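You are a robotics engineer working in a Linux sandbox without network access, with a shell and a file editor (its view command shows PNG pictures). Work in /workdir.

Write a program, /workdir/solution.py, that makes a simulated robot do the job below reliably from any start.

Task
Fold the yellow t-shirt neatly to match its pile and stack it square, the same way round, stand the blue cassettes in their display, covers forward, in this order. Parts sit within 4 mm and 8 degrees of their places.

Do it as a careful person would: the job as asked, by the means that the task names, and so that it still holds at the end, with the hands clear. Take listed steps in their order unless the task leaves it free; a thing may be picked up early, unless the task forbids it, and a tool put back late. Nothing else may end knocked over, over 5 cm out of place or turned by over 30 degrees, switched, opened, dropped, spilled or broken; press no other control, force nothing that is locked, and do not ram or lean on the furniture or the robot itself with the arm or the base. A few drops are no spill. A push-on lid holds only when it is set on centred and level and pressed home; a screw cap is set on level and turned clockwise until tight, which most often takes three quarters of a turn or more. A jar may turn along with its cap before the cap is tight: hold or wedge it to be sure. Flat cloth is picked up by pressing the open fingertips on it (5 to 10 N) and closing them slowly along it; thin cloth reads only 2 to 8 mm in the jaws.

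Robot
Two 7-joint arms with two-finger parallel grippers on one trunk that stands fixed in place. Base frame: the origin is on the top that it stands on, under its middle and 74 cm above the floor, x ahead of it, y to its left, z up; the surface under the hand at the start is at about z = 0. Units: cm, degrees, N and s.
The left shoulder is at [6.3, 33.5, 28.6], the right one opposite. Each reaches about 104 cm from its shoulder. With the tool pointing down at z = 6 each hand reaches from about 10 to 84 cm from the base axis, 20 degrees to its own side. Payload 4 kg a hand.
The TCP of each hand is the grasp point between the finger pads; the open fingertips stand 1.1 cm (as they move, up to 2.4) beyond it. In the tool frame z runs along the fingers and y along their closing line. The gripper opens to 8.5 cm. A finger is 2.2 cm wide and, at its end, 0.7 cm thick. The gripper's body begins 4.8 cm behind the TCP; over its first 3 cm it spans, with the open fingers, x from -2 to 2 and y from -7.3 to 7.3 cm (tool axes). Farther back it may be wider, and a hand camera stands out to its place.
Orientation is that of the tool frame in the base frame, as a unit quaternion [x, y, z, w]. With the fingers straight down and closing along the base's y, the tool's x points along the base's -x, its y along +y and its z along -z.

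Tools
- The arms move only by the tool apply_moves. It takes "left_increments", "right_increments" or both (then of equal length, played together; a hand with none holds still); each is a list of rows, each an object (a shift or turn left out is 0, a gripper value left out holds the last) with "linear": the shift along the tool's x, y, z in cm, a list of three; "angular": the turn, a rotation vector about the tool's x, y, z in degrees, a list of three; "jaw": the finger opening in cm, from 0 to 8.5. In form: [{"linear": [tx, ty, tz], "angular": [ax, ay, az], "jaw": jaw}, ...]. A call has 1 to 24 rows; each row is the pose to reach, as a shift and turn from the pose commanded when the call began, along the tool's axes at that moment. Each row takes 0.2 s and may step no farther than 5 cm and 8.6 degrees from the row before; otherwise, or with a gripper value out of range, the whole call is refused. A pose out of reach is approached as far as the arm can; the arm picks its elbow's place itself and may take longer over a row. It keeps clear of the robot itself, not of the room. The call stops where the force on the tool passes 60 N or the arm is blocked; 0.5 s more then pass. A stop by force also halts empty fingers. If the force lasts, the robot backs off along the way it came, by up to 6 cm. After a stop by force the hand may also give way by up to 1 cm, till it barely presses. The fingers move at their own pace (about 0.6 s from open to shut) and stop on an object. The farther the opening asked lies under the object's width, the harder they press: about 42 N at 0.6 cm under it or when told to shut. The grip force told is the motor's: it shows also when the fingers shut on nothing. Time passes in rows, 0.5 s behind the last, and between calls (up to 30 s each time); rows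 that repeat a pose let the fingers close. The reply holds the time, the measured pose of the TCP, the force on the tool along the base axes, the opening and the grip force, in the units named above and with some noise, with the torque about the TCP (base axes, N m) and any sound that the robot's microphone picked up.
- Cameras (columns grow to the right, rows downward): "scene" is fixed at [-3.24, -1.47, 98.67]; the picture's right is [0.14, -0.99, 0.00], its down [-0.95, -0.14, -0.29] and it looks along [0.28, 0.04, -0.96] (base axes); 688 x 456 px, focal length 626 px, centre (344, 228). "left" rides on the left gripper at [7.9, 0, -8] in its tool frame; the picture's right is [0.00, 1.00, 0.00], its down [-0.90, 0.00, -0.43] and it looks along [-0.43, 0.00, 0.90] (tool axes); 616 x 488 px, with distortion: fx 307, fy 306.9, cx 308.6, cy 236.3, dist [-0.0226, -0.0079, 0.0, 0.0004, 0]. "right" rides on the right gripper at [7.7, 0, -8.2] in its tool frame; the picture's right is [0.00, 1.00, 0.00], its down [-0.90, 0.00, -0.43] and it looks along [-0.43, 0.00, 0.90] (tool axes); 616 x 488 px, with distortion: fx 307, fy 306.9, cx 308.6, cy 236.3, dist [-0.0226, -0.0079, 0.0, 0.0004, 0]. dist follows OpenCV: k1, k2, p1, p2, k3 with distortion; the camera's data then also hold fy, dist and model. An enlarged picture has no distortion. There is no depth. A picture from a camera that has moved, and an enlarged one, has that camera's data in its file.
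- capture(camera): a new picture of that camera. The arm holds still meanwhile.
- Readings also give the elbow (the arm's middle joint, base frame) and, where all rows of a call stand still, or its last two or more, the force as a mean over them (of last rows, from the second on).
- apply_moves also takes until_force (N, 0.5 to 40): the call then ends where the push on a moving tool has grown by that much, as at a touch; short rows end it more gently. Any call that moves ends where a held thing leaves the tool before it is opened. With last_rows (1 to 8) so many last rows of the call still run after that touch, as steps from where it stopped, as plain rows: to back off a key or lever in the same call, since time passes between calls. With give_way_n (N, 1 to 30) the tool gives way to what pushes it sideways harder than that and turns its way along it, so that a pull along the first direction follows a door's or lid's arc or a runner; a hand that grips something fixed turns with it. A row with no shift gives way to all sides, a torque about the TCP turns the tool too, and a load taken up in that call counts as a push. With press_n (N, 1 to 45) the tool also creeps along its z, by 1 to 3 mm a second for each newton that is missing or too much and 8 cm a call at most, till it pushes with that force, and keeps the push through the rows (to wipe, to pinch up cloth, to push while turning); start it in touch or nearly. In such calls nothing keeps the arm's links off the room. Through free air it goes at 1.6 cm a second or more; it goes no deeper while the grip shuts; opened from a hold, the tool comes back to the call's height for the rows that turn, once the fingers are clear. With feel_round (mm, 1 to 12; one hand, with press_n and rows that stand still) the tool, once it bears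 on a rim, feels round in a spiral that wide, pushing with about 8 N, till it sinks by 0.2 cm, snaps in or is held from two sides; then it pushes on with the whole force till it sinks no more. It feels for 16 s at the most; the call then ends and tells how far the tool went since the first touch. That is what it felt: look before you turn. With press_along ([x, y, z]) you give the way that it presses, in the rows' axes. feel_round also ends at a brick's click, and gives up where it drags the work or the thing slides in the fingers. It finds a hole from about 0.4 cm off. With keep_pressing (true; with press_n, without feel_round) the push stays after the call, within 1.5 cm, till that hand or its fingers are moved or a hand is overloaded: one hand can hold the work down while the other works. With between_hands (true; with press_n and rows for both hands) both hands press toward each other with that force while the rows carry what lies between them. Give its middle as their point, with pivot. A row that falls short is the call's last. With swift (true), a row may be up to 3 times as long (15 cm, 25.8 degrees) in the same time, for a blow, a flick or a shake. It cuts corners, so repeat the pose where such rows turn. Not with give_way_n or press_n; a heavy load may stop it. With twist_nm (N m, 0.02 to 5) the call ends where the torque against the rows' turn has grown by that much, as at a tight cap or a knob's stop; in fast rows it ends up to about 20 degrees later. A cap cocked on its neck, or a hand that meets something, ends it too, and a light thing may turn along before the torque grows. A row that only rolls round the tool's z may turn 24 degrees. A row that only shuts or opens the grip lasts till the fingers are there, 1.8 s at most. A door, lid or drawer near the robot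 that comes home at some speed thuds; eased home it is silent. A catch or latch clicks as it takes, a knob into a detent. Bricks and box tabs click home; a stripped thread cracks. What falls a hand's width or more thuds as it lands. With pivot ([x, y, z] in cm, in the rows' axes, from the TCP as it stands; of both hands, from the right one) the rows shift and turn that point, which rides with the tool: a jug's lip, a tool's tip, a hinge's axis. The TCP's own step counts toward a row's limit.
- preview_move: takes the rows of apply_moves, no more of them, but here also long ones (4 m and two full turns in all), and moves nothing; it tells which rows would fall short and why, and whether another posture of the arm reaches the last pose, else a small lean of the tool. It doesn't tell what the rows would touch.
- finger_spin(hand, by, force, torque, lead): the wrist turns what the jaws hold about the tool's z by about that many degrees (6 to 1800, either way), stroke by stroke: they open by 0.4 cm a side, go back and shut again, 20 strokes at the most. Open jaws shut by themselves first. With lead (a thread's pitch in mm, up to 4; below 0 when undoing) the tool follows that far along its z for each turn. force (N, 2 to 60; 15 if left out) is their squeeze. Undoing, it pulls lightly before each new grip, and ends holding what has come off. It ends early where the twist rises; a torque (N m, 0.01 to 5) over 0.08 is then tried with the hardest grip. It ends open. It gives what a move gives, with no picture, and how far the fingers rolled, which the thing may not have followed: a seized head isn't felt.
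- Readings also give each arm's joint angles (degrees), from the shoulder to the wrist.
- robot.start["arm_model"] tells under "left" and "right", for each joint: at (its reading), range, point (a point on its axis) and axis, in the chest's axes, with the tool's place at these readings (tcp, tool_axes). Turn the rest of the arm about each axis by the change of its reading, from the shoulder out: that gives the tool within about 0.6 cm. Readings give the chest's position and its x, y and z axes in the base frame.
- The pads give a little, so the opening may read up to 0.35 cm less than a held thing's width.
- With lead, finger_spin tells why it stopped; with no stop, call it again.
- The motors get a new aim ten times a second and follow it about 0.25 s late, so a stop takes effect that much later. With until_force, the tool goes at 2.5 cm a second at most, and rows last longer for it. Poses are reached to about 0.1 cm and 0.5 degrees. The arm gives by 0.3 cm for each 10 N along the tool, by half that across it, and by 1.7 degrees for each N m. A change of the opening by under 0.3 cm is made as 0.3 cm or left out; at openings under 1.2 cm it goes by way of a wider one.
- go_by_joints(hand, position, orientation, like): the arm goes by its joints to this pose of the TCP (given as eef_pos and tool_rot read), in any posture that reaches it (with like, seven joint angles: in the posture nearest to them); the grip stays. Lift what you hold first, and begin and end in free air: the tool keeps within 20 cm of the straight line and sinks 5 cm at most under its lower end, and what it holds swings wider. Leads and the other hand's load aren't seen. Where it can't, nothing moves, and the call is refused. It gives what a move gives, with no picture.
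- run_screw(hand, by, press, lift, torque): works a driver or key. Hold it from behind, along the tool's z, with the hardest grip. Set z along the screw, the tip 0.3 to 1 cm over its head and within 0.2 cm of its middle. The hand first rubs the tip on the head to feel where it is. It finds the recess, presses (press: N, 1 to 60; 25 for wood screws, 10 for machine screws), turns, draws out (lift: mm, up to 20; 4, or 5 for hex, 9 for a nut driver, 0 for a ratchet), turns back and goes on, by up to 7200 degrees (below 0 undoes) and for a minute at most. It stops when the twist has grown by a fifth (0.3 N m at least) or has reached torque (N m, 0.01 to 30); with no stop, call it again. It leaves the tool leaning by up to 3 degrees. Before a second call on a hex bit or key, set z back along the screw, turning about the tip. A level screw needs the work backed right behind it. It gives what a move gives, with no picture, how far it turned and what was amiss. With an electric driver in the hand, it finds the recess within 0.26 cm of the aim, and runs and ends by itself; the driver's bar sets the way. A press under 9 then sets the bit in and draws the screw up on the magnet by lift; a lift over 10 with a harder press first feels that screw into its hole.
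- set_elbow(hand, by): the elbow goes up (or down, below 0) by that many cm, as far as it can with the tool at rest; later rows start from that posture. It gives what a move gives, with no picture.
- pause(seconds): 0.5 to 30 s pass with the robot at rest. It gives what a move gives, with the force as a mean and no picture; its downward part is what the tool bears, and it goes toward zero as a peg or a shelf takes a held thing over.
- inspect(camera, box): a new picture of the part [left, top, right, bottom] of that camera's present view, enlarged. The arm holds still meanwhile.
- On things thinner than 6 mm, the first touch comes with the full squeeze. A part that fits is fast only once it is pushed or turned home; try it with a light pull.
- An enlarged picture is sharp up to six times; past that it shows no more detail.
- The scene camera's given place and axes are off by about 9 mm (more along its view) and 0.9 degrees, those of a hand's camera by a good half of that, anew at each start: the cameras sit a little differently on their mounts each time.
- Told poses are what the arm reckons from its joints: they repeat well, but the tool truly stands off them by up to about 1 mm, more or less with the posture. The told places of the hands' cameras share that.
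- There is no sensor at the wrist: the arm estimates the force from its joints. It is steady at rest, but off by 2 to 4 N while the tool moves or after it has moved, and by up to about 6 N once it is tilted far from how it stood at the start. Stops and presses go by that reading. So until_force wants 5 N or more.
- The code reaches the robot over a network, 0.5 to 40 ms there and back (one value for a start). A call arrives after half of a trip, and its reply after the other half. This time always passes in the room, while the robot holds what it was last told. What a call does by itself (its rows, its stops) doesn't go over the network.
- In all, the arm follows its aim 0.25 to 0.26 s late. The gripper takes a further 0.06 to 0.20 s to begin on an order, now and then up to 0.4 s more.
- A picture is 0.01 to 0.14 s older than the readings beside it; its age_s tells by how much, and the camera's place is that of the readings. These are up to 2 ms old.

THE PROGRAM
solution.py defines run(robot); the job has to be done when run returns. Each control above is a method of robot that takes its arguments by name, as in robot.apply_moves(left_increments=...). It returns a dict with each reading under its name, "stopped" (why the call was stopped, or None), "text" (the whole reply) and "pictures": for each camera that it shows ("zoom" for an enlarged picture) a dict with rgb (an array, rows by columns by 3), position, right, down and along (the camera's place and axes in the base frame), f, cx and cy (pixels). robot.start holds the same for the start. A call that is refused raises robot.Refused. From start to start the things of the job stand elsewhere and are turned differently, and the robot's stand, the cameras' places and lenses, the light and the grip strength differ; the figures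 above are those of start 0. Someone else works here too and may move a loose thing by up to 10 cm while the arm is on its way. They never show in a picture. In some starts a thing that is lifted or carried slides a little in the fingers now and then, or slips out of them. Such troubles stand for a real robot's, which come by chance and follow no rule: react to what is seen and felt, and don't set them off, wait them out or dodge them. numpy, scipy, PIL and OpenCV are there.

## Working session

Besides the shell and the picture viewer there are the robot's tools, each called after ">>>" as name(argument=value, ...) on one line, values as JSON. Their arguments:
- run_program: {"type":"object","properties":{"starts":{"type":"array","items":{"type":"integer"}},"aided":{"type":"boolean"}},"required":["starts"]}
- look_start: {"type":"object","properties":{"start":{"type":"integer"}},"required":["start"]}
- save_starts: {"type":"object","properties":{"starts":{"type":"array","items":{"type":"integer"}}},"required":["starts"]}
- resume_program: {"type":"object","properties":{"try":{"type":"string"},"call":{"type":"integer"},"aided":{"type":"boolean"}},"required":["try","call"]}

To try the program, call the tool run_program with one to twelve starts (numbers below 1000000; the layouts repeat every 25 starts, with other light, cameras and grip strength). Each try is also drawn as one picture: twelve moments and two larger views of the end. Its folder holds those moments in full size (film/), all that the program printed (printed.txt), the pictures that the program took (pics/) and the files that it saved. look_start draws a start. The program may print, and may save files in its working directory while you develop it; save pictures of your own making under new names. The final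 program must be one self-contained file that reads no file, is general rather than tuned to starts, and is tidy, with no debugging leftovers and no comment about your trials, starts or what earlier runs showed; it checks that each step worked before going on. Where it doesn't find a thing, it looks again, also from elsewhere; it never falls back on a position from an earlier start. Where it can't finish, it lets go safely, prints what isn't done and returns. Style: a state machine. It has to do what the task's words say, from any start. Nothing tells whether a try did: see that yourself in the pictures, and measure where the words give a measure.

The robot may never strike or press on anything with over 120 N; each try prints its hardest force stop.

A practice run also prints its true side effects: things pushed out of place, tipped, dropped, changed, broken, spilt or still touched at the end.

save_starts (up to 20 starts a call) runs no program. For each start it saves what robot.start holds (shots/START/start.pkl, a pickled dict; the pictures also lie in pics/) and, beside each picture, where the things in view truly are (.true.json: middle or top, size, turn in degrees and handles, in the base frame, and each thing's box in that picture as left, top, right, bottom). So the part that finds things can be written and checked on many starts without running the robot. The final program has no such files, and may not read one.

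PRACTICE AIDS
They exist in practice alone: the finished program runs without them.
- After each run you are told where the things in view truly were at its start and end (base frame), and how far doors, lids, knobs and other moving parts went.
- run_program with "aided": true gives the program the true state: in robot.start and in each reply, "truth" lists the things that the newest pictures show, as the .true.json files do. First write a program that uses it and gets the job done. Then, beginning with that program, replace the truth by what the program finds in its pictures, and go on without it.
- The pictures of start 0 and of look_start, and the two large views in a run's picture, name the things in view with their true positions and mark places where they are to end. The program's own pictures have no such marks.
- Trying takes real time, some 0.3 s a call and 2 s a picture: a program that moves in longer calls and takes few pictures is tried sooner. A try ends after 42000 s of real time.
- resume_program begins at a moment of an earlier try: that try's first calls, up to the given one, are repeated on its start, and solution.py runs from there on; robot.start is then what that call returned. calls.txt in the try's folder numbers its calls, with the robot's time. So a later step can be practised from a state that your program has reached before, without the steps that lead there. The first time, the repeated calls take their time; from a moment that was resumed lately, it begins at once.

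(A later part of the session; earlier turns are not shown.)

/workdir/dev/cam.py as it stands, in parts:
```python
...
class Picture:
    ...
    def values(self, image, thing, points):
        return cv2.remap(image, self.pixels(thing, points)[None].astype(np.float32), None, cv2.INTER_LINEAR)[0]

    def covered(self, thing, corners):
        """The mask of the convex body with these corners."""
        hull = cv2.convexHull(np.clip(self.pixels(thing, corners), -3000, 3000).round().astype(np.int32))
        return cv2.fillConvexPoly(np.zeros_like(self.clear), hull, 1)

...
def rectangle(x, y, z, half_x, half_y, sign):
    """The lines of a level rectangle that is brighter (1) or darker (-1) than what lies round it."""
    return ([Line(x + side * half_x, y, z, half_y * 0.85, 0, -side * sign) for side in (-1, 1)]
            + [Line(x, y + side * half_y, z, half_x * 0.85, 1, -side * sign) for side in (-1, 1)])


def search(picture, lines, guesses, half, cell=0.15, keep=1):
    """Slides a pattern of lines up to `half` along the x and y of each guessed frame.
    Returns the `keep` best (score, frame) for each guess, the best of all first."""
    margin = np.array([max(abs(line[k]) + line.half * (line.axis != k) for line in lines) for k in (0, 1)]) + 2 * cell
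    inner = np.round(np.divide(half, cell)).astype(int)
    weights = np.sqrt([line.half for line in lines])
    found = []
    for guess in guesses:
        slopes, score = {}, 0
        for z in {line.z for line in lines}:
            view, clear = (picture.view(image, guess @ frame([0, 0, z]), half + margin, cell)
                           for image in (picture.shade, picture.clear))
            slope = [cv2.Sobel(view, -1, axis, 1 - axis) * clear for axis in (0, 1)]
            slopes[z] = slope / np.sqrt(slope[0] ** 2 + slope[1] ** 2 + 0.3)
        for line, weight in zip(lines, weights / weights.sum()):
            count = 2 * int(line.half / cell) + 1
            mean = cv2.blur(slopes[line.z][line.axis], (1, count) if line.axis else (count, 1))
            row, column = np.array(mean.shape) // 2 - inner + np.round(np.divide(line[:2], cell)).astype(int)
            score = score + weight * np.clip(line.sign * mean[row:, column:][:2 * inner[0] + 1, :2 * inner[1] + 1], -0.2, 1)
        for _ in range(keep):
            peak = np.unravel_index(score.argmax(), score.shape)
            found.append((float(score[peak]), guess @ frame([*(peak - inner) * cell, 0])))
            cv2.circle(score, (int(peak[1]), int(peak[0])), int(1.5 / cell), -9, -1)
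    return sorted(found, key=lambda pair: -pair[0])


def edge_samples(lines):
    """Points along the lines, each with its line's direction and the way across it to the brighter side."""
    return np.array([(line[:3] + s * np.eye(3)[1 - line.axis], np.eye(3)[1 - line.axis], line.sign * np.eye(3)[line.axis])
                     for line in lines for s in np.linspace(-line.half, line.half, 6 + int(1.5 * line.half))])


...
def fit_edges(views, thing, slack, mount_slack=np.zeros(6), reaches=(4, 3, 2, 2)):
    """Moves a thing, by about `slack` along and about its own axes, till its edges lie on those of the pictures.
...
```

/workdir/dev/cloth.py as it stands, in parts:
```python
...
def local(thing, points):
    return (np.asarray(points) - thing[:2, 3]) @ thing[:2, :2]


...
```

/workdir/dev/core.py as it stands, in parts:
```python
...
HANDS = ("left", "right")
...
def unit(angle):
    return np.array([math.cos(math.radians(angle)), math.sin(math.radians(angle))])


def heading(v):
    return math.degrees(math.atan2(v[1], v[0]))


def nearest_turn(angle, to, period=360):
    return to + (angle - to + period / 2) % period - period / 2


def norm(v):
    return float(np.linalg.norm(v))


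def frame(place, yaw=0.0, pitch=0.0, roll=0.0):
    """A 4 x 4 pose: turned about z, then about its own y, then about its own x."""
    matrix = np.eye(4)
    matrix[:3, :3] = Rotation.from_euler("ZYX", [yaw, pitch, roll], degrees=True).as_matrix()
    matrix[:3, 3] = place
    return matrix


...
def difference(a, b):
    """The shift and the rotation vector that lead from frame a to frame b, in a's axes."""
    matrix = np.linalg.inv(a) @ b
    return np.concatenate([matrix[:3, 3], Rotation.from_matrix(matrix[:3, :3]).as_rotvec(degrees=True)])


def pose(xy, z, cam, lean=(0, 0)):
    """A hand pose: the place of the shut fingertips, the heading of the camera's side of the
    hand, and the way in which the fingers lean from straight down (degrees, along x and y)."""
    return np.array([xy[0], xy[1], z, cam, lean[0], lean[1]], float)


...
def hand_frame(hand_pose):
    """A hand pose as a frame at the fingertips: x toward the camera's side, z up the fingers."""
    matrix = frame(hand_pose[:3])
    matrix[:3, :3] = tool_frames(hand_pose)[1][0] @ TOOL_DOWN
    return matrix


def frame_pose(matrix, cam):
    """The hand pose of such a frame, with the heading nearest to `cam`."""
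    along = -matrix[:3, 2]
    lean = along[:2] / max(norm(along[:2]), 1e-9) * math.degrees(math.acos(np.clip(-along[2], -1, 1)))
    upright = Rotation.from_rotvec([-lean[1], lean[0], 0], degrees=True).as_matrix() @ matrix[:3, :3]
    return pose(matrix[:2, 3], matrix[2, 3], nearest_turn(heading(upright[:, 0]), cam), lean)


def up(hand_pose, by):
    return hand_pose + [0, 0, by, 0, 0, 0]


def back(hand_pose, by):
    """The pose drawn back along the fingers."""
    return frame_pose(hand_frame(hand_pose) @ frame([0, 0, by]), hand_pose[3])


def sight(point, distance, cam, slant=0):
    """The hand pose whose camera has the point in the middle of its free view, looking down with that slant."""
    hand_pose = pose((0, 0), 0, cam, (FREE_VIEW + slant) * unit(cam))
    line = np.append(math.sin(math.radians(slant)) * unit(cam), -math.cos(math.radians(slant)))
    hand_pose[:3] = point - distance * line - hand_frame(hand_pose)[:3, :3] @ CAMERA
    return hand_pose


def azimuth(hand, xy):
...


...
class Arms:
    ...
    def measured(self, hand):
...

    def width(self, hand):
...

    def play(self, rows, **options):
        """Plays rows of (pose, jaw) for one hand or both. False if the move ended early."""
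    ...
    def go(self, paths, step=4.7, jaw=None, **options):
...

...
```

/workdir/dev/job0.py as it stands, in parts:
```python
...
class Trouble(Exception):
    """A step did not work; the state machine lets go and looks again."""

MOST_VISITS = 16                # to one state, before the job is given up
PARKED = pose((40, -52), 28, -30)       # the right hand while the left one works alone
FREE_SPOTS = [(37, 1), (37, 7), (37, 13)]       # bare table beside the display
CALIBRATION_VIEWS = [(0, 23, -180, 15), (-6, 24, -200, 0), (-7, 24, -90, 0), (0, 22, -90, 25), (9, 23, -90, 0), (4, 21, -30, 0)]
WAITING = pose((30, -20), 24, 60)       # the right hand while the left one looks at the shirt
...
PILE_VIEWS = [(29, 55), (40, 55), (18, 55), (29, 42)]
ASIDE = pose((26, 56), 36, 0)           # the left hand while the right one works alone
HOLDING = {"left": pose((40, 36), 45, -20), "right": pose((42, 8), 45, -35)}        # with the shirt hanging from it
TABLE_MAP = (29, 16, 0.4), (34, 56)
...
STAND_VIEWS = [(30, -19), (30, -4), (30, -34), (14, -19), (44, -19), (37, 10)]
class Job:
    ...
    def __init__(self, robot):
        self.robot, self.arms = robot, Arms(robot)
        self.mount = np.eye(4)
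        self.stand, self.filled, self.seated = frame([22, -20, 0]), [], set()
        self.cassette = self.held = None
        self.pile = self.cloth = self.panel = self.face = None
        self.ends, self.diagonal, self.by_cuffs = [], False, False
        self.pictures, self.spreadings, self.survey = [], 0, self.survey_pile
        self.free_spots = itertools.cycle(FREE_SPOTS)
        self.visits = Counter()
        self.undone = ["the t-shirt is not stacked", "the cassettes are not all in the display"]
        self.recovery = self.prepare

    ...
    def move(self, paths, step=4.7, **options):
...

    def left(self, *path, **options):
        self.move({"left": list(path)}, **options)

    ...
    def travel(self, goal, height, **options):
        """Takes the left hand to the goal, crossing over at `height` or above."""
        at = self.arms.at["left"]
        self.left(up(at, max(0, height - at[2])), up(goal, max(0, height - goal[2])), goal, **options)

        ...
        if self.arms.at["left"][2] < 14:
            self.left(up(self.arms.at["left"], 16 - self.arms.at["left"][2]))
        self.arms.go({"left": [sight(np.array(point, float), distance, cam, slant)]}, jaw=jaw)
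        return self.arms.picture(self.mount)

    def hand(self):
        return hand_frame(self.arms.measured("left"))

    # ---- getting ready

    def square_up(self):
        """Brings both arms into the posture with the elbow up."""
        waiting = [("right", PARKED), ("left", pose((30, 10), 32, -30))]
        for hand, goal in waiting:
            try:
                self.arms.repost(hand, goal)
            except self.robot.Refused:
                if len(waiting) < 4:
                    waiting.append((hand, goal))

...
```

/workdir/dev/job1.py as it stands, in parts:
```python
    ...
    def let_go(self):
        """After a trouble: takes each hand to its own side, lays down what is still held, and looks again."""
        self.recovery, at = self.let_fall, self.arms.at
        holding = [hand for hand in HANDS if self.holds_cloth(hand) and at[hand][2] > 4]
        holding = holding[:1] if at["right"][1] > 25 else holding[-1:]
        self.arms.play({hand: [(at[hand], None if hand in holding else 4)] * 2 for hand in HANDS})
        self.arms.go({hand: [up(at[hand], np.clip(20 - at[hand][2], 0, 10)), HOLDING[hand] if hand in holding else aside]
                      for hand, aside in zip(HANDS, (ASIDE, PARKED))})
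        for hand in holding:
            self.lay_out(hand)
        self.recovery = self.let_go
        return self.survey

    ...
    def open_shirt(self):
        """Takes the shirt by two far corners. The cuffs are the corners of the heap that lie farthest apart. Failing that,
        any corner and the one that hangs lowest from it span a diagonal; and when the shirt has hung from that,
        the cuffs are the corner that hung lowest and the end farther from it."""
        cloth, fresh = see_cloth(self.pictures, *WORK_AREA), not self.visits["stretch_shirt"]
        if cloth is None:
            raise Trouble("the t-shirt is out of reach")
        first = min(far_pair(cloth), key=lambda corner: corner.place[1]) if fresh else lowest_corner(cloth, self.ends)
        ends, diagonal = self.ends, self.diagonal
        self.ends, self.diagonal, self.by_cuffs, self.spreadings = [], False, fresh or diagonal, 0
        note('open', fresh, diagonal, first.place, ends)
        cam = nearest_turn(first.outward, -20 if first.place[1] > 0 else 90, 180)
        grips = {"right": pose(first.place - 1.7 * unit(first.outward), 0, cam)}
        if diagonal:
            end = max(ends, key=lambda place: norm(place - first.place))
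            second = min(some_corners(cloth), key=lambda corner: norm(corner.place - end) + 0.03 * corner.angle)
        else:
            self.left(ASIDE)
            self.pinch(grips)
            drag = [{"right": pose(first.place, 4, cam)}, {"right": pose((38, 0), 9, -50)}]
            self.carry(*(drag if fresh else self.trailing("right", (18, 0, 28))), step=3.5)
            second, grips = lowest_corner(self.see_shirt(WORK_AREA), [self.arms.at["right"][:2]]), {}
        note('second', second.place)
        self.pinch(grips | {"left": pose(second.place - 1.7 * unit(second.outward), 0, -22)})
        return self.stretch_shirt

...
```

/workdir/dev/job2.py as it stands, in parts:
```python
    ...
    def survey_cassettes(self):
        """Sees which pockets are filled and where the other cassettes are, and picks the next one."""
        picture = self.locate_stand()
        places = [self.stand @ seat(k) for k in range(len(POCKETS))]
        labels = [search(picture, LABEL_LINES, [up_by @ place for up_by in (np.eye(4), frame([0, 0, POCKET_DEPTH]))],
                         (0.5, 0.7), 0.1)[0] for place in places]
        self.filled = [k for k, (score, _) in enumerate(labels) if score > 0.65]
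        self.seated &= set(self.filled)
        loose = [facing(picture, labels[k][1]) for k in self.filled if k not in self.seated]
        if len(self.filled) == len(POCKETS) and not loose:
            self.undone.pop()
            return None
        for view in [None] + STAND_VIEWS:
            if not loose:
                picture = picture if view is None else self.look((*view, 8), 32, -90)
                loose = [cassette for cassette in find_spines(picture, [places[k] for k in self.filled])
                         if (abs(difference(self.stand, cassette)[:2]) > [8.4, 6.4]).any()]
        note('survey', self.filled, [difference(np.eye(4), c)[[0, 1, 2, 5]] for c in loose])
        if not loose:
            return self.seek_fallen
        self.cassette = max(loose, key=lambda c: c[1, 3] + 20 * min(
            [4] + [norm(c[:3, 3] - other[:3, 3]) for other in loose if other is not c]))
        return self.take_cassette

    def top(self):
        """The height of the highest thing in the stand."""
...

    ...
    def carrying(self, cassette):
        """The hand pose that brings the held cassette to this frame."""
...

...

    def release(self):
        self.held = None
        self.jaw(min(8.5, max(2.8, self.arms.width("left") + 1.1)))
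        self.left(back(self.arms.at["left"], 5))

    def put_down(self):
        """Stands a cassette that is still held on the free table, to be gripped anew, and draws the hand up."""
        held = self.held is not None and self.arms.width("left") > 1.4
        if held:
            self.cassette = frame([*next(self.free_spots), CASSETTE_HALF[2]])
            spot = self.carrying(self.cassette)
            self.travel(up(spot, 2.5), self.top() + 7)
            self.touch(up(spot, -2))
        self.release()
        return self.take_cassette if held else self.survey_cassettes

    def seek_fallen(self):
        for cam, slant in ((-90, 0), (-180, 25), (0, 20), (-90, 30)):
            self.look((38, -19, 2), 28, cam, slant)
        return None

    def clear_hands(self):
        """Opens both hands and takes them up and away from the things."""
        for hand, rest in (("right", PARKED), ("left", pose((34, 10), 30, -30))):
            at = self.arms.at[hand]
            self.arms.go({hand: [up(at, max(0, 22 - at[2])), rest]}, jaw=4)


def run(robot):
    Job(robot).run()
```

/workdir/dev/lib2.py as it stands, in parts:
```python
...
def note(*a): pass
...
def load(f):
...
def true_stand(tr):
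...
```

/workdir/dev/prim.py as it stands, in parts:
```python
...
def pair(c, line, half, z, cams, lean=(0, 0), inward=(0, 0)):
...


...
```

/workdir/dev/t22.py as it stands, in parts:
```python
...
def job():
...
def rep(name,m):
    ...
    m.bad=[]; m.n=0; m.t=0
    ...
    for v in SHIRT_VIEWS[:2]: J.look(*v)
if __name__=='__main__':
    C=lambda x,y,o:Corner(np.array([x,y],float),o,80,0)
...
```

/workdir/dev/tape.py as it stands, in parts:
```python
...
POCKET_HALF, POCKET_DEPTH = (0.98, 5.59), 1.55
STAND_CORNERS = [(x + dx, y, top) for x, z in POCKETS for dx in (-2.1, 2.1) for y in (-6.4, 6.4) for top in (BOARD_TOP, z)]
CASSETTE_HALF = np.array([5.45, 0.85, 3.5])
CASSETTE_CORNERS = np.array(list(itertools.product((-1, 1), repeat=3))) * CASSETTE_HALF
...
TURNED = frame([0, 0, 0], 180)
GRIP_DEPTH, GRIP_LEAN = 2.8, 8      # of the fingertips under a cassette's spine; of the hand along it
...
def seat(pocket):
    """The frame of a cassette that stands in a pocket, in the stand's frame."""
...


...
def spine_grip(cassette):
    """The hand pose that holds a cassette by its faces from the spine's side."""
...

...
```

```bash
cd /workdir/dev; python3 - <<'E'
p='cam.py'; s=open(p).read()
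old=s[s.index("def search(picture"):s.index("def edge_samples")]
new='''def match(picture, lines, guess, half, cell):
    """The map of how well a pattern of lines fits the picture, slid up to `half` along the x and y of a guessed frame."""
    margin = np.array([max(abs(line[k]) + line.half * (line.axis != k) for line in lines) for k in (0, 1)]) + 2 * cell
    inner = np.round(np.divide(half, cell)).astype(int)
    weights = np.sqrt([line.half for line in lines])
    slopes, score = {}, 0
    for z in {line.z for line in lines}:
        view, clear = (picture.view(image, guess @ frame([0, 0, z]), half + margin, cell)
                       for image in (picture.shade, picture.clear))
        slope = [cv2.Sobel(view, -1, axis, 1 - axis) * clear for axis in (0, 1)]
        slopes[z] = slope / np.sqrt(slope[0] ** 2 + slope[1] ** 2 + 0.3)
    for line, weight in zip(lines, weights / weights.sum()):
        count = 2 * int(line.half / cell) + 1
        mean = cv2.blur(slopes[line.z][line.axis], (1, count) if line.axis else (count, 1))
        row, column = np.array(mean.shape) // 2 - inner + np.round(np.divide(line[:2], cell)).astype(int)
        score = score + weight * np.clip(line.sign * mean[row:, column:][:2 * inner[0] + 1, :2 * inner[1] + 1], -0.2, 1)
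    return score


def peaks(maps, guesses, cell, keep=1):
    """The `keep` best (score, frame) in the map of each guess, the best of all first."""
    found = []
    for score, guess in zip(maps, guesses):
        for _ in range(keep):
            peak = np.unravel_index(score.argmax(), score.shape)
            found.append((float(score[peak]), guess @ frame([*(peak - np.array(score.shape) // 2) * cell, 0])))
            cv2.circle(score, (int(peak[1]), int(peak[0])), int(1.5 / cell), -9, -1)
    return sorted(found, key=lambda pair: -pair[0])


def search(picture, lines, guesses, half, cell=0.15, keep=1):
    return peaks((match(picture, lines, guess, half, cell) for guess in guesses), guesses, cell, keep)


'''
s=s.replace(old,new); open(p,'w').write(s)

p='tape.py'; s=open(p).read()
s+='''

# ---------------------------------------------------------------- fallen cassettes
# A fallen cassette's frame has z up and y across its narrower side. Its spine lies at -y when it is flat,
# and at x when it stands on end.

FLAT, ON_END, ON_EDGE = (5.45, 3.5, 0.85), (3.5, 0.85, 5.45), (5.45, 0.85, 3.5)     # its half sizes
LABEL_SHADE = -0.45             # a label is brighter than this beside the table, the case is darker
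FALL_AREA = (31, -12, 2), (19, 36)
HAND_OUTLINE = [(x, y, 0) for x in (-3, 0, 3) for y in (-7.6, 0, 7.6)] + [(10.5, y, 0) for y in (-3, 3)]

Fallen = namedtuple("Fallen", "frame half")


def dark_patch(pictures, middle, half):
    """The place of the patch with a cassette's colour that lies farthest to the left, or None."""
    dark = seen = 0
    for picture in pictures:
        case = (picture.shade < picture.table_shade - 0.3) & (picture.warm + 0.5 * picture.red < -0.08 + 0.9 * np.clip(picture.red + 0.1, -0.1, 0.1))
        dark = dark + picture.view(case * picture.clear, frame(middle), half, 0.5)
        seen = seen + picture.view(picture.clear, frame(middle), half, 0.5)
    share = cv2.GaussianBlur((dark / np.maximum(seen, 1)).astype(np.float32), (0, 0), 3)
    tops = np.argwhere((share == cv2.dilate(share, np.ones((7, 7)))) & (share > 0.3))
    return np.array(middle[:2]) + 0.5 * (tops[tops[:, 1].argmax()] - np.array(share.shape) // 2) if len(tops) else None


def silhouette(picture, box, half):
    """The level edges along which a dark box borders on its background in the picture."""
    eye = difference(box, picture.place)
    return [line._replace(z=half[2] * np.sign(line.sign * (line[line.axis] - eye[line.axis])))
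            for line in rectangle(0, 0, 0, *half[:2], -1)]


def face_shade(pictures, box, half, side):
    """How bright the face of a box is toward which `side` points; undecided if no picture shows it."""
    points = np.where(side, side, list(itertools.product(np.linspace(-0.7, 0.7, 5), repeat=3))) * half
    shades = [np.percentile(picture.values(picture.shade, box, points), 70) - picture.table_shade for picture in pictures
              for eye in [difference(box, picture.place)[:3] - np.multiply(side, half)]
              if eye @ side > 0.2 * norm(eye) and picture.values(picture.clear, box, points).mean() > 0.8]
    note('shade', side, np.array(shades))
    return min(shades, default=LABEL_SHADE)


def find_fallen(pictures, place):
    """The cassette near that place, in whichever posture, or None."""
    fits = []
    for half, roll in ((FLAT, 0), (FLAT, 20), (FLAT, -20), (ON_END, 0), (ON_EDGE, 0)):
        guesses = [frame([*place, half[2] + 0.5 + 0.06 * abs(roll)], yaw, 0, roll) for yaw in range(-90, 90, 5)]
        maps = (sum(match(picture, silhouette(picture, guess, half), guess, (6, 6), 0.3) for picture in pictures) for guess in guesses)
        for score, guess in peaks(maps, guesses, 0.3)[:3]:
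            views = [(picture, edge_samples(silhouette(picture, guess, half)), guess) for picture in pictures]
            box, _, met = fit_edges(views, guess, [1, 1, 1] + [8 if half == FLAT else 1] * 2 + [3], reaches=(8, 6, 4, 3, 2))
            note('  fit', half, roll, round(score / len(pictures), 2), round(met, 2), difference(np.eye(4), box))
            fits.append((met, half, box))
    met, half, box = max(fits, key=lambda fitted: fitted[0])
    side = np.array((0, -1, 0) if half == FLAT else (1, 0, 0))
    if face_shade(pictures, box, half, side) < face_shade(pictures, box, half, -side):
        box = box @ TURNED
    note('fallen', round(met, 2), half, difference(np.eye(4), box))
    return Fallen(box, half) if met > 0.6 else None


def gap(stand, place):
    """The shortest way from the stand's outline to a place."""
    inside = local(stand, place[:2])
    return stand[:2, :2] @ (inside - np.clip(inside, -STAND_HALF, STAND_HALF))
'''
s=s.replace("STAND_CORNERS =","STAND_HALF = np.array([8.4, 6.4])\nSTAND_CORNERS =")
open(p,'w').write(s)

p='job0.py'; s=open(p).read()
old=s[s.index("    def left(self"):s.index("    # ---- getting ready")]
new='''    def use(self, hand):
        """Makes this the working hand, once the other one is out of its way."""
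        if hand != self.worker:
            self.reach(up(self.at(), max(0, 22 - self.at()[2])), ASIDE[self.worker])
            self.worker = hand

    def at(self):
        return self.arms.at[self.worker]

    def hand(self):
        return hand_frame(self.arms.measured(self.worker))

    def reach(self, *path, **options):
        self.move({self.worker: list(path)}, **options)

    def touch(self, goal, force=6, step=0.5):
        """Moves the working hand toward the goal till it touches something. True if it did."""
        return not self.arms.go({self.worker: [goal]}, step, until_force=force)

    def jaw(self, opening):
        self.arms.play({self.worker: [(self.at(), opening)] * 2})
        return self.arms.width(self.worker)

    def travel(self, goal, height, **options):
        """Takes the working hand to the goal, crossing over at `height` or above."""
        self.reach(up(self.at(), max(0, height - self.at()[2])), up(goal, max(0, height - goal[2])), goal, **options)

    def look(self, point, distance, cam, slant=0):
        self.use("left")
        if self.at()[2] < 14:
            self.reach(up(self.at(), 16 - self.at()[2]))
        self.arms.go({"left": [sight(np.array(point, float), distance, cam, slant)]}, jaw=8.5)
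        return self.arms.picture(self.mount)

'''
s=s.replace(old,new)
s=s.replace('''PARKED = pose((40, -52), 28, -30)       # the right hand while the left one works alone
''','''ASIDE = {"left": pose((26, 56), 36, 0), "right": pose((40, -52), 28, -30)}      # while the other hand works alone
''').replace('''ASIDE = pose((26, 56), 36, 0)           # the left hand while the right one works alone
''','').replace('("right", PARKED)','("right", ASIDE["right"])')
s=s.replace("MOST_VISITS = 16 ","MOST_VISITS = 24 ")
s=s.replace('''        self.mount = np.eye(4)
''','''        self.mount, self.worker = np.eye(4), "left"
''').replace("self.cassette = self.held = None","self.cassette = self.held = self.fallen = self.place = None")
s=s.replace('''CALIBRATION_VIEWS =''','''TIPPING = frame([38, 8, 0], 90)                 # where a fallen cassette is tipped upright
FALLEN_VIEWS = [(-180, 27), (-90, 30), (-90, 0), (0, 22)]
CALIBRATION_VIEWS =''')
open(p,'w').write(s)

p='job1.py'; s=open(p).read()
s=s.replace('''HOLDING[hand] if hand in holding else aside]
                      for hand, aside in zip(HANDS, (ASIDE, PARKED))})''','''(HOLDING if hand in holding else ASIDE)[hand]]
                      for hand in HANDS})''').replace("self.left(ASIDE)",'self.reach(ASIDE["left"])')
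open(p,'w').write(s)

p='job2.py'; s=open(p).read()
s=s.replace("self.left(","self.reach(").replace("> [8.4, 6.4]","> STAND_HALF").replace('("right", PARKED)','("right", ASIDE["right"])')
s=s.replace('''        for view in [None] + STAND_VIEWS:
            if not loose:
                picture = picture if view is None else self.look((*view, 8), 32, -90)
''','''        self.pictures = []
        for view in [None] + STAND_VIEWS:
            if not loose:
                picture = picture if view is None else self.look((*view, 8), 32, -90)
                self.pictures.append(picture)
''')
s=s.replace('''        self.reach(back(spine_grip(cassette), GRIP_DEPTH + 1))
        if self.touch(spine_grip(cassette), 8):
            raise Trouble("the fingers met something beside the cassette")
''','''        self.reach(back(spine_grip(cassette), GRIP_DEPTH + 1), jaw=2.6)
        if self.touch(spine_grip(cassette), 8):
            self.reach(back(self.at(), 5))
            self.blocked += 1
            self.place = cassette[:2, 3]
            return self.drag_cassette if self.blocked % 2 == 0 and gap(self.stand, self.place).any() else self.survey_cassettes
''')
old=s[s.index("    def release(self)"):s.index("    def clear_hands")]
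new='''    def release(self):
        self.held = None
        self.jaw(np.clip(self.arms.width(self.worker) + 1.1, 2.8, 8.5))
        self.reach(back(self.at(), 5))

    def put_down(self):
        """Sets down a cassette that is still held, an upright one on the bare table to be gripped anew."""
        holding = self.arms.width(self.worker) > 1.4 and self.arms.reading[self.worker + "_finger_force"] > 5
        upright = holding and self.held is not None
        if upright:
            self.cassette = frame([*next(self.free_spots), CASSETTE_HALF[2]])
            self.travel(up(self.carrying(self.cassette), 2.5), self.top() + 7)
        if holding:
            self.touch(up(self.at(), -self.at()[2]))
        self.release()
        return self.take_cassette if upright else self.survey_cassettes

    # ---- fallen cassettes

    def without_stand(self, pictures):
        for picture in pictures:
            tops = [(seat(k) @ [*corner, 1])[:3] for k in self.filled for corner in CASSETTE_CORNERS]
            picture.clear &= 1 - picture.covered(self.stand, np.array(STAND_CORNERS + tops) * 1.04)
        return pictures

    def seek_fallen(self):
        self.place = dark_patch(self.without_stand(self.pictures), *FALL_AREA)
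        note('patch', self.place)
        if self.place is None:
            raise Trouble("a cassette is not to be seen")
        return self.survey_fallen

    def survey_fallen(self):
        """Sees from several sides how a fallen cassette lies, and picks the step that brings it nearer to standing."""
        pictures = self.without_stand([self.look((*self.place, 3), 30, cam, slant) for cam, slant in FALLEN_VIEWS])
        self.fallen = find_fallen(pictures, self.place)
        if self.fallen is None:
            self.place = dark_patch(pictures, (*self.place, 2), (6, 6))
            return self.survey_cassettes if self.place is None else self.drag_cassette
        box, half = self.fallen
        self.place = box[:2, 3]
        if half == ON_EDGE and face_shade(pictures, box, half, (0, 0, 1)) > LABEL_SHADE:
            self.cassette = box
            return self.take_cassette
        off = abs(difference(TIPPING, box))
        return self.tip_fallen if off[:2].max() < 6 and off[5] < 15 else self.fetch_fallen

    def shift_fallen(self, grip, goal, height):
        """Takes the fallen cassette with the hand at `grip` in its frame, and sets it down at the goal.
        False if the fingers do not get round it."""
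        box, half = self.fallen
        start, end = (frame_pose(place @ grip, azimuth(self.worker, place[:2, 3])) for place in (box, goal))
        self.travel(back(start, 4.5), self.top() + 3, jaw=min(8.5, 2 * half[1] + 2))
        short = self.touch(start, 8) and norm(self.at()[:3] - start[:3]) + 0.01
        if 0 < short < 1:
            self.reach(back(self.at(), 0.7))
        if short >= 1 or abs(self.jaw(2 * half[1] - 0.5) - 2 * half[1]) > 0.35:
            self.release()
            return False
        self.travel(up(end, 1.5), height)
        if not self.touch(up(end, -1.5)):
            raise Trouble("the cassette does not meet the table")
        self.release()
        self.place = goal[:2, 3]
        return True

    def fetch_fallen(self):
        """Brings the cassette to the bare table as it lies, with the hand that reaches all round the display."""
        box, half = self.fallen
        grips = [frame([0, 0, half[2] - 2.3], yaw) for yaw in (0, 180)]
        grips = [grip for grip in grips if all(gap(self.stand, box @ grip @ [*point, 1]).any() for point in HAND_OUTLINE)]
        grip = max(grips, key=lambda grip: (box @ grip)[0, 0], default=None)
        self.use("right")
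        if grip is not None and self.shift_fallen(grip, TIPPING @ frame([0, 0, half[2]]), self.top() + 2 * half[2]):
            return self.survey_fallen
        return self.drag_cassette

    def tip_fallen(self):
        """Tips the cassette by a quarter turn: onto its end with the spine toward the hand, or from there upright."""
        half = self.fallen.half
        grip = frame([half[0] - 2.6, 0, max(half[2] - 2.6, -0.4)], 180, -45)
        self.shift_fallen(grip, TIPPING @ frame([0, 0, half[0]], 0 if half == ON_EDGE else 90, -90), 12)
        return self.survey_fallen

    def drag_cassette(self):
        """Draws a cassette that cannot be gripped away from the stand or its neighbours, with the fingertips on top of it."""
        way = gap(self.stand, self.place)
        way = 4.5 * (way / norm(way) if 0 < norm(way) < 8 else unit(90))
        self.use("right")
        self.travel(pose(self.place, 13, nearest_turn(heading(way), 15)), self.top() + 3, jaw=0)
        if self.touch(up(self.at(), -11.4)):
            self.arms.go({"right": [self.at() + [*way, 0, 0, 0, 0]]}, 0.6, press_n=7)
            self.place = self.place + way
        return self.survey_fallen

'''
s=s.replace(old,new); open(p,'w').write(s)
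p='job0.py'; s=open(p).read()
s=s.replace("self.free_spots = itertools.cycle(FREE_SPOTS)","self.free_spots, self.blocked = itertools.cycle(FREE_SPOTS), 0"); open(p,'w').write(s)
E
cat > t38.py <<'E'
from lib2 import *
import lib2
lib2.note=print
def hide(p,stand,filled):
    tops=[(seat(k)@[*c,1])[:3] for k in filled for c in CASSETTE_CORNERS]; p.clear&=1-p.covered(stand,np.array(STAND_CORNERS+tops)*1.04); return p
L=[load(f) for f in sorted(glob.glob('../runs/013_start17/*seek_fallen.pkl'))]; st=true_stand(L[0][1])
P=[hide(l[0],st,[0,1,2]) for l in L]; t=time.time()
pl=dark_patch(P,*FALL_AREA); print(pl); print(find_fallen(P,pl).frame.round(2),time.time()-t)
for p in P:
    F=frame([38.8,-24,2.6]); pts=[(x,y,0) for x in(-4,0,4) for y in (-2,2)]
    print(p.values(p.shade,F,pts)-p.table_shade,p.values(p.red,F,pts),p.values(p.warm,F,pts))
E
python3 t38.py
```

```text
[ 40.5 -24.5]
  fit (5.45, 3.5, 0.85) 0 0.85 0.81 [ 38.95 -24.19   1.62   0.97   0.73   1.87]
  fit (5.45, 3.5, 0.85) 0 0.84 0.81 [ 38.95 -24.19   1.62   0.98   0.72   1.87]
  fit (5.45, 3.5, 0.85) 0 0.68 0.82 [ 38.95 -24.16   1.65   0.84   0.67   1.86]
  fit (5.45, 3.5, 0.85) 20 0.72 0.56 [ 38.75 -24.18   2.38  16.01  -3.01   4.54]
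  fit (5.45, 3.5, 0.85) 20 0.71 0.56 [ 38.75 -24.18   2.38  16.02  -3.05   4.57]
  fit (5.45, 3.5, 0.85) 20 0.55 0.56 [ 38.75 -24.18   2.38  16.01  -3.01   4.54]
  fit (5.45, 3.5, 0.85) -20 0.72 0.57 [ 38.92 -24.29   1.86 -10.07   0.87   1.89]
  fit (5.45, 3.5, 0.85) -20 0.66 0.56 [ 38.92 -24.28   1.86 -10.09   0.76   1.91]
  fit (5.45, 3.5, 0.85) -20 0.61 0.57 [ 38.92 -24.28   1.86 -10.06   0.87   1.88]
  fit (3.5, 0.85, 5.45) 0 0.43 0.49 [ 40.6  -21.67   6.21   1.78   0.32   2.05]
  fit (3.5, 0.85, 5.45) 0 0.43 0.49 [ 40.61 -21.67   6.21   1.78   0.36   2.03]
  fit (3.5, 0.85, 5.45) 0 0.41 0.41 [ 36.86 -21.81   6.23   1.76   0.26   2.2 ]
  fit (5.45, 0.85, 3.5) 0 0.46 0.36 [ 39.11 -21.78   4.14   3.32   8.41   1.34]
  fit (5.45, 0.85, 3.5) 0 0.44 0.37 [ 39.1  -21.59   4.16   0.06   8.33   1.54]
  fit (5.45, 0.85, 3.5) 0 0.4 0.36 [ 39.11 -21.79   4.14   3.34   8.4    1.34]
shade [ 0 -1  0] []
shade [0 1 0] [-0.07 -0.23]
fallen 0.82 (5.45, 3.5, 0.85) [  38.95  -24.16    1.65   -1.05    1.3  -178.13]
[[ -1.     0.03   0.01  38.95]
 [ -0.03  -1.    -0.01 -24.16]
 [  0.01  -0.01   1.     1.65]
 [  0.     0.     0.     1.  ]] 1.3973016738891602
[-0.56 -0.96 -0.54 -0.35 -0.57 -0.37] [-0.07 -0.09 -0.03 -0.01 -0.04 -0.02] [-0.2  -0.16 -0.12 -0.05 -0.11 -0.05]
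[-0.64 -0.67 -0.47 -0.57 -0.48 -0.57] [-0.04 -0.03 -0.09 -0.05 -0.08 -0.06] [-0.16 -0.12 -0.42 -0.22 -0.39 -0.33]
[-0.59 -0.33 -0.6  -0.5  -0.63 -0.64] [-0.04 -0.01 -0.04 -0.04 -0.06 -0.05] [-0.07 -0.02 -0.13 -0.07 -0.12 -0.11]
[ 0.26 -0.15 -0.41 -0.52 -0.63 -0.62] [-0.08 -0.07 -0.07 -0.07 -0.07 -0.06] [-0.09 -0.26 -0.31 -0.32 -0.21 -0.18]
```

```bash
cd /workdir/dev; python3 - <<'E'
p='tape.py'; s=open(p).read()
s=s.replace("(picture.warm + 0.5 * picture.red < -0.08 + 0.9 * np.clip(picture.red + 0.1, -0.1, 0.1))","(picture.warm - 0.12 < picture.red) & (picture.red < 0.1)"); open(p,'w').write(s)
E
cat > t39.py <<'E'
exec(open('t22.py').read().split("if __name__")[0])
def mk():
    m,J=job(); J.stand=frame([23,-20,0]); J.filled=[0,1,2]; J.square_up()
    m.boxes={'stand':(np.array([14.6,-26.4,0]),np.array([27,-13.6,11.7])),'front':(np.array([27,-26.4,0]),np.array([30.2,-13.6,8.5]))}
    def touch(goal,force=6,step=.5):
        J.reach(goal if J.at()[2]-goal[2]<10 else up(goal,1)); return np.allclose(goal[:2],J.last[:2],atol=.01) and not J.arms.width(J.worker)>8.4 and J.hold
    _j=J.jaw; J.hold=False
    def jaw(o):
        J.hold=o in(6.5,1.2); return _j(o)+0.5
    _t=J.travel
    def travel(g,*a,**k): J.last=g; _t(g,*a,**k)
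    J.touch,J.jaw,J.travel=touch,jaw,travel; return m,J
def views(J): [J.look((*J.place,3),30,c,s) for c,s in FALLEN_VIEWS]
for half,x,y,yaw,roll in ((FLAT,40,-24,0,0),(FLAT,40,-31,180,-10),(FLAT,40,-15,0,-23),(FLAT,40,-20,90,0),(FLAT,35.2,-20,90,0),(FLAT,45,-33,50,0),(FLAT,25,-35,0,0),(FLAT,22,-5,-100,0),(FLAT,38,8,-90,0),(ON_END,40,-20,170,0),(ON_EDGE,40,-20,0,0),(FLAT,44,-4,-130,0)):
    m,J=mk(); J.fallen=Fallen(frame([x,y,half[2]+.9],yaw,0,roll),half); J.place=np.array([x,y],float); views(J); rep('  views',m)
    n=J.fetch_fallen(); print(half,x,y,yaw,n.__name__,end=' '); rep('',m); print()
    if n==J.drag_cassette: J.hold=True; n(); rep('  drag',m)
    views(J); rep('  views2',m)
for half in FLAT,ON_END,ON_EDGE:
    m,J=mk(); J.place=TIPPING[:2,3]; views(J); m.verbose=True; J.fallen=Fallen(TIPPING@frame([0,0,half[2]]),half); J.tip_fallen(); m.verbose=False; views(J); rep('tip',m)
E
python3 t39.py | grep . | cut -c1-200
```

```text
Traceback (most recent call last):
  File "/workdir/dev/t39.py", line 15, in <module>
    m,J=mk(); J.fallen=Fallen(frame([x,y,half[2]+.9],yaw,0,roll),half); J.place=np.array([x,y],float); views(J); rep('  views',m)
        ~~^^
  File "/workdir/dev/t39.py", line 3, in mk
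    m,J=job(); J.stand=frame([23,-20,0]); J.filled=[0,1,2]; J.square_up()
        ~~~^^
  File "<string>", line 7, in job
  File "/workdir/dev/t39.py", line 13, in views
    def views(J): [J.look((*J.place,3),30,c,s) for c,s in FALLEN_VIEWS]
                          ^^^^^^^^^^^^
TypeError: Value after * must be an iterable, not NoneType
```

```bash
cd /workdir/dev; sed -i 's/views(J)/looks(J)/g' t39.py; python3 t39.py | grep . | cut -c1-200
```

```text
  views t22 [(5, '-1.0', 'L.upper-pole', '0.0')]
(5.45, 3.5, 0.85) 40 -24 0 survey_fallen  t15 [(1, '0.2', 'L.upper-pole', '0.0')]
  views2 t17 [(3, '16.1', 'L.vision-upper', '2.7'), (4, '16.7', 'L.vision-upper', '0.6')]
  views t22 [(5, '-4.2', 'L.fore-R.upper', '0.0')]
(5.45, 3.5, 0.85) 40 -31 180 survey_fallen  t15 [(1, '-3.6', 'L.fore-R.upper', '0.0')]
  views2 t17 [(3, '16.1', 'L.vision-upper', '2.7'), (4, '16.7', 'L.vision-upper', '0.6')]
(5.45, 3.5, 0.85) 40 -15 0 survey_fallen 
  views2 t17 [(3, '16.1', 'L.vision-upper', '2.7'), (4, '16.7', 'L.vision-upper', '0.6')]
  views t22 [(5, '0.9', 'L.fore-pole', '0.0')]
(5.45, 3.5, 0.85) 40 -20 90 survey_fallen 
  views2 t17 [(3, '16.1', 'L.vision-upper', '2.7'), (4, '16.7', 'L.vision-upper', '0.6')]
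  views t22 [(5, '-0.9', 'L.fore-pole', '0.0')]
(5.45, 3.5, 0.85) 35.2 -20 90 drag_cassette  t4 [(1, '-0.1', 'L.fore-pole', '0.0')]
  views2 t16 [(2, '14.6', 'L.body-upper', '13.4'), (3, '21.7', 'L.body-table', '13.4'), (4, '12.4', 'L.fing-stand', '11.5'), (5, '11.7', 'L.fing-stand', '10.3'), (6, '13.9', 'L.fore-pole', '29.0')]
  views t22 [(5, '-2.1', 'L.fore-R.upper', '0.0')]
(5.45, 3.5, 0.85) 45 -33 50 survey_fallen  t15 [(1, '-2.4', 'L.fore-R.upper', '0.0')]
  views2 t17 [(3, '16.1', 'L.vision-upper', '2.7'), (4, '16.7', 'L.vision-upper', '0.6')]
  views t22 [(5, '-7.9', 'L.wrist-R.upper', '0.0')]
(5.45, 3.5, 0.85) 25 -35 0 survey_fallen  t15 [(1, '-7.1', 'L.wrist-R.upper', '0.0'), (2, '1.0', 'R.body-stand', '0.0'), (3, '0.6', 'R.body-stand', '0.0')]
  views2 t17 [(3, '16.1', 'L.vision-upper', '2.7'), (4, '16.7', 'L.vision-upper', '0.6')]
  views t22 [(5, '-4.7', 'L.fore-pole', '0.0')]
(5.45, 3.5, 0.85) 22 -5 -100 survey_fallen  t18 [(1, '-4.9', 'L.fore-pole', '0.0')]
  views2 t17 [(3, '16.1', 'L.vision-upper', '2.7'), (4, '16.7', 'L.vision-upper', '0.6')]
(5.45, 3.5, 0.85) 38 8 -90 survey_fallen 
  views2 t17 [(3, '16.1', 'L.vision-upper', '2.7'), (4, '16.7', 'L.vision-upper', '0.6')]
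  views t22 [(5, '0.9', 'L.fore-pole', '0.0')]
(3.5, 0.85, 5.45) 40 -20 170 survey_fallen 
  views2 t16 [(3, '16.1', 'L.vision-upper', '2.7'), (4, '16.7', 'L.vision-upper', '0.6')]
  views t22 [(5, '0.9', 'L.fore-pole', '0.0')]
(5.45, 0.85, 3.5) 40 -20 0 survey_fallen 
  views2 t17 [(3, '16.1', 'L.vision-upper', '2.7'), (4, '16.7', 'L.vision-upper', '0.6')]
(5.45, 3.5, 0.85) 44 -4 -130 survey_fallen 
  views2 t17 [(3, '16.1', 'L.vision-upper', '2.7'), (4, '16.7', 'L.vision-upper', '0.6')]
  call 6 t 25.2 rows 14 clear 7.6 L.body-table  l[38, 16, 5] q[-8, 45, 1, 130, -77, 46, 173]
  call 7 t 25.9 rows 1 clear 4.4 L.body-table  l[38, 13, 2] q[-29, 58, -36, 129, -76, 15, 173]
  call 8 t 26.8 rows 2 clear 4.4 L.body-table  l[38, 13, 2] q[-29, 58, -36, 129, -76, 15, 173]
  call 9 t 30.9 rows 18 clear 9.1 L.body-table  l[39, 8, 11] q[31, 57, 14, 70, -25, 99, -12]
  call 10 t 31.6 rows 1 clear 6.7 L.cam-table  l[39, 8, 8] q[31, 59, 14, 70, -25, 96, -11]
  call 11 t 32.5 rows 2 clear 6.7 L.cam-table  l[39, 8, 8] q[31, 59, 14, 70, -25, 96, -11]
  call 12 t 33.4 rows 2 clear 12.5 L.body-table  l[43, 8, 12] q[29, 60, 14, 60, -25, 105, -14]
  call 6 t 25.0 rows 13 clear 11.1 L.wrist-upper  l[38, 14, 13] q[-4, 31, 1, 130, -68, 50, 154]
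  call 7 t 25.7 rows 1 clear 12.2 L.body-table  l[38, 11, 10] q[-1, 36, -2, 131, -77, 45, 161]
  call 8 t 26.6 rows 2 clear 12.2 L.body-table  l[38, 11, 10] q[-1, 36, -2, 131, -77, 45, 161]
  call 9 t 30.7 rows 18 clear 9.8 L.body-table  l[43, 8, 8] q[35, 65, 27, 62, -34, 104, -6]
  call 10 t 31.4 rows 1 clear 6.8 L.body-table  l[43, 8, 5] q[35, 68, 27, 62, -35, 101, -5]
  call 11 t 32.3 rows 2 clear 6.8 L.body-table  l[43, 8, 5] q[35, 68, 27, 62, -35, 101, -5]
  call 12 t 33.2 rows 2 clear 8.6 L.body-table  l[46, 8, 8] q[32, 69, 27, 51, -35, 110, -8]
  call 6 t 25.2 rows 14 clear 11.1 L.wrist-upper  l[38, 16, 9] q[-2, 38, 8, 130, -72, 53, 166]
  call 7 t 25.9 rows 1 clear 8.3 L.body-table  l[38, 13, 6] q[1, 43, 5, 131, -82, 49, 172]
  call 8 t 26.8 rows 2 clear 8.3 L.body-table  l[38, 13, 6] q[1, 43, 5, 131, -82, 49, 172]
  call 9 t 30.1 rows 14 clear 7.5 L.cam-front  l[38, 5, 11] q[73, 57, 32, 75, 3, 87, 43]
  call 10 t 30.8 rows 1 clear 6.7 L.cam-table  l[38, 5, 8] q[73, 60, 31, 75, 2, 85, 42]
  call 11 t 31.7 rows 2 clear 6.7 L.cam-table  l[38, 5, 8] q[73, 60, 31, 75, 2, 85, 42]
  call 12 t 32.6 rows 2 clear 6.0 L.cam-front  l[38, 2, 12] q[73, 60, 31, 66, 2, 94, 42]
```

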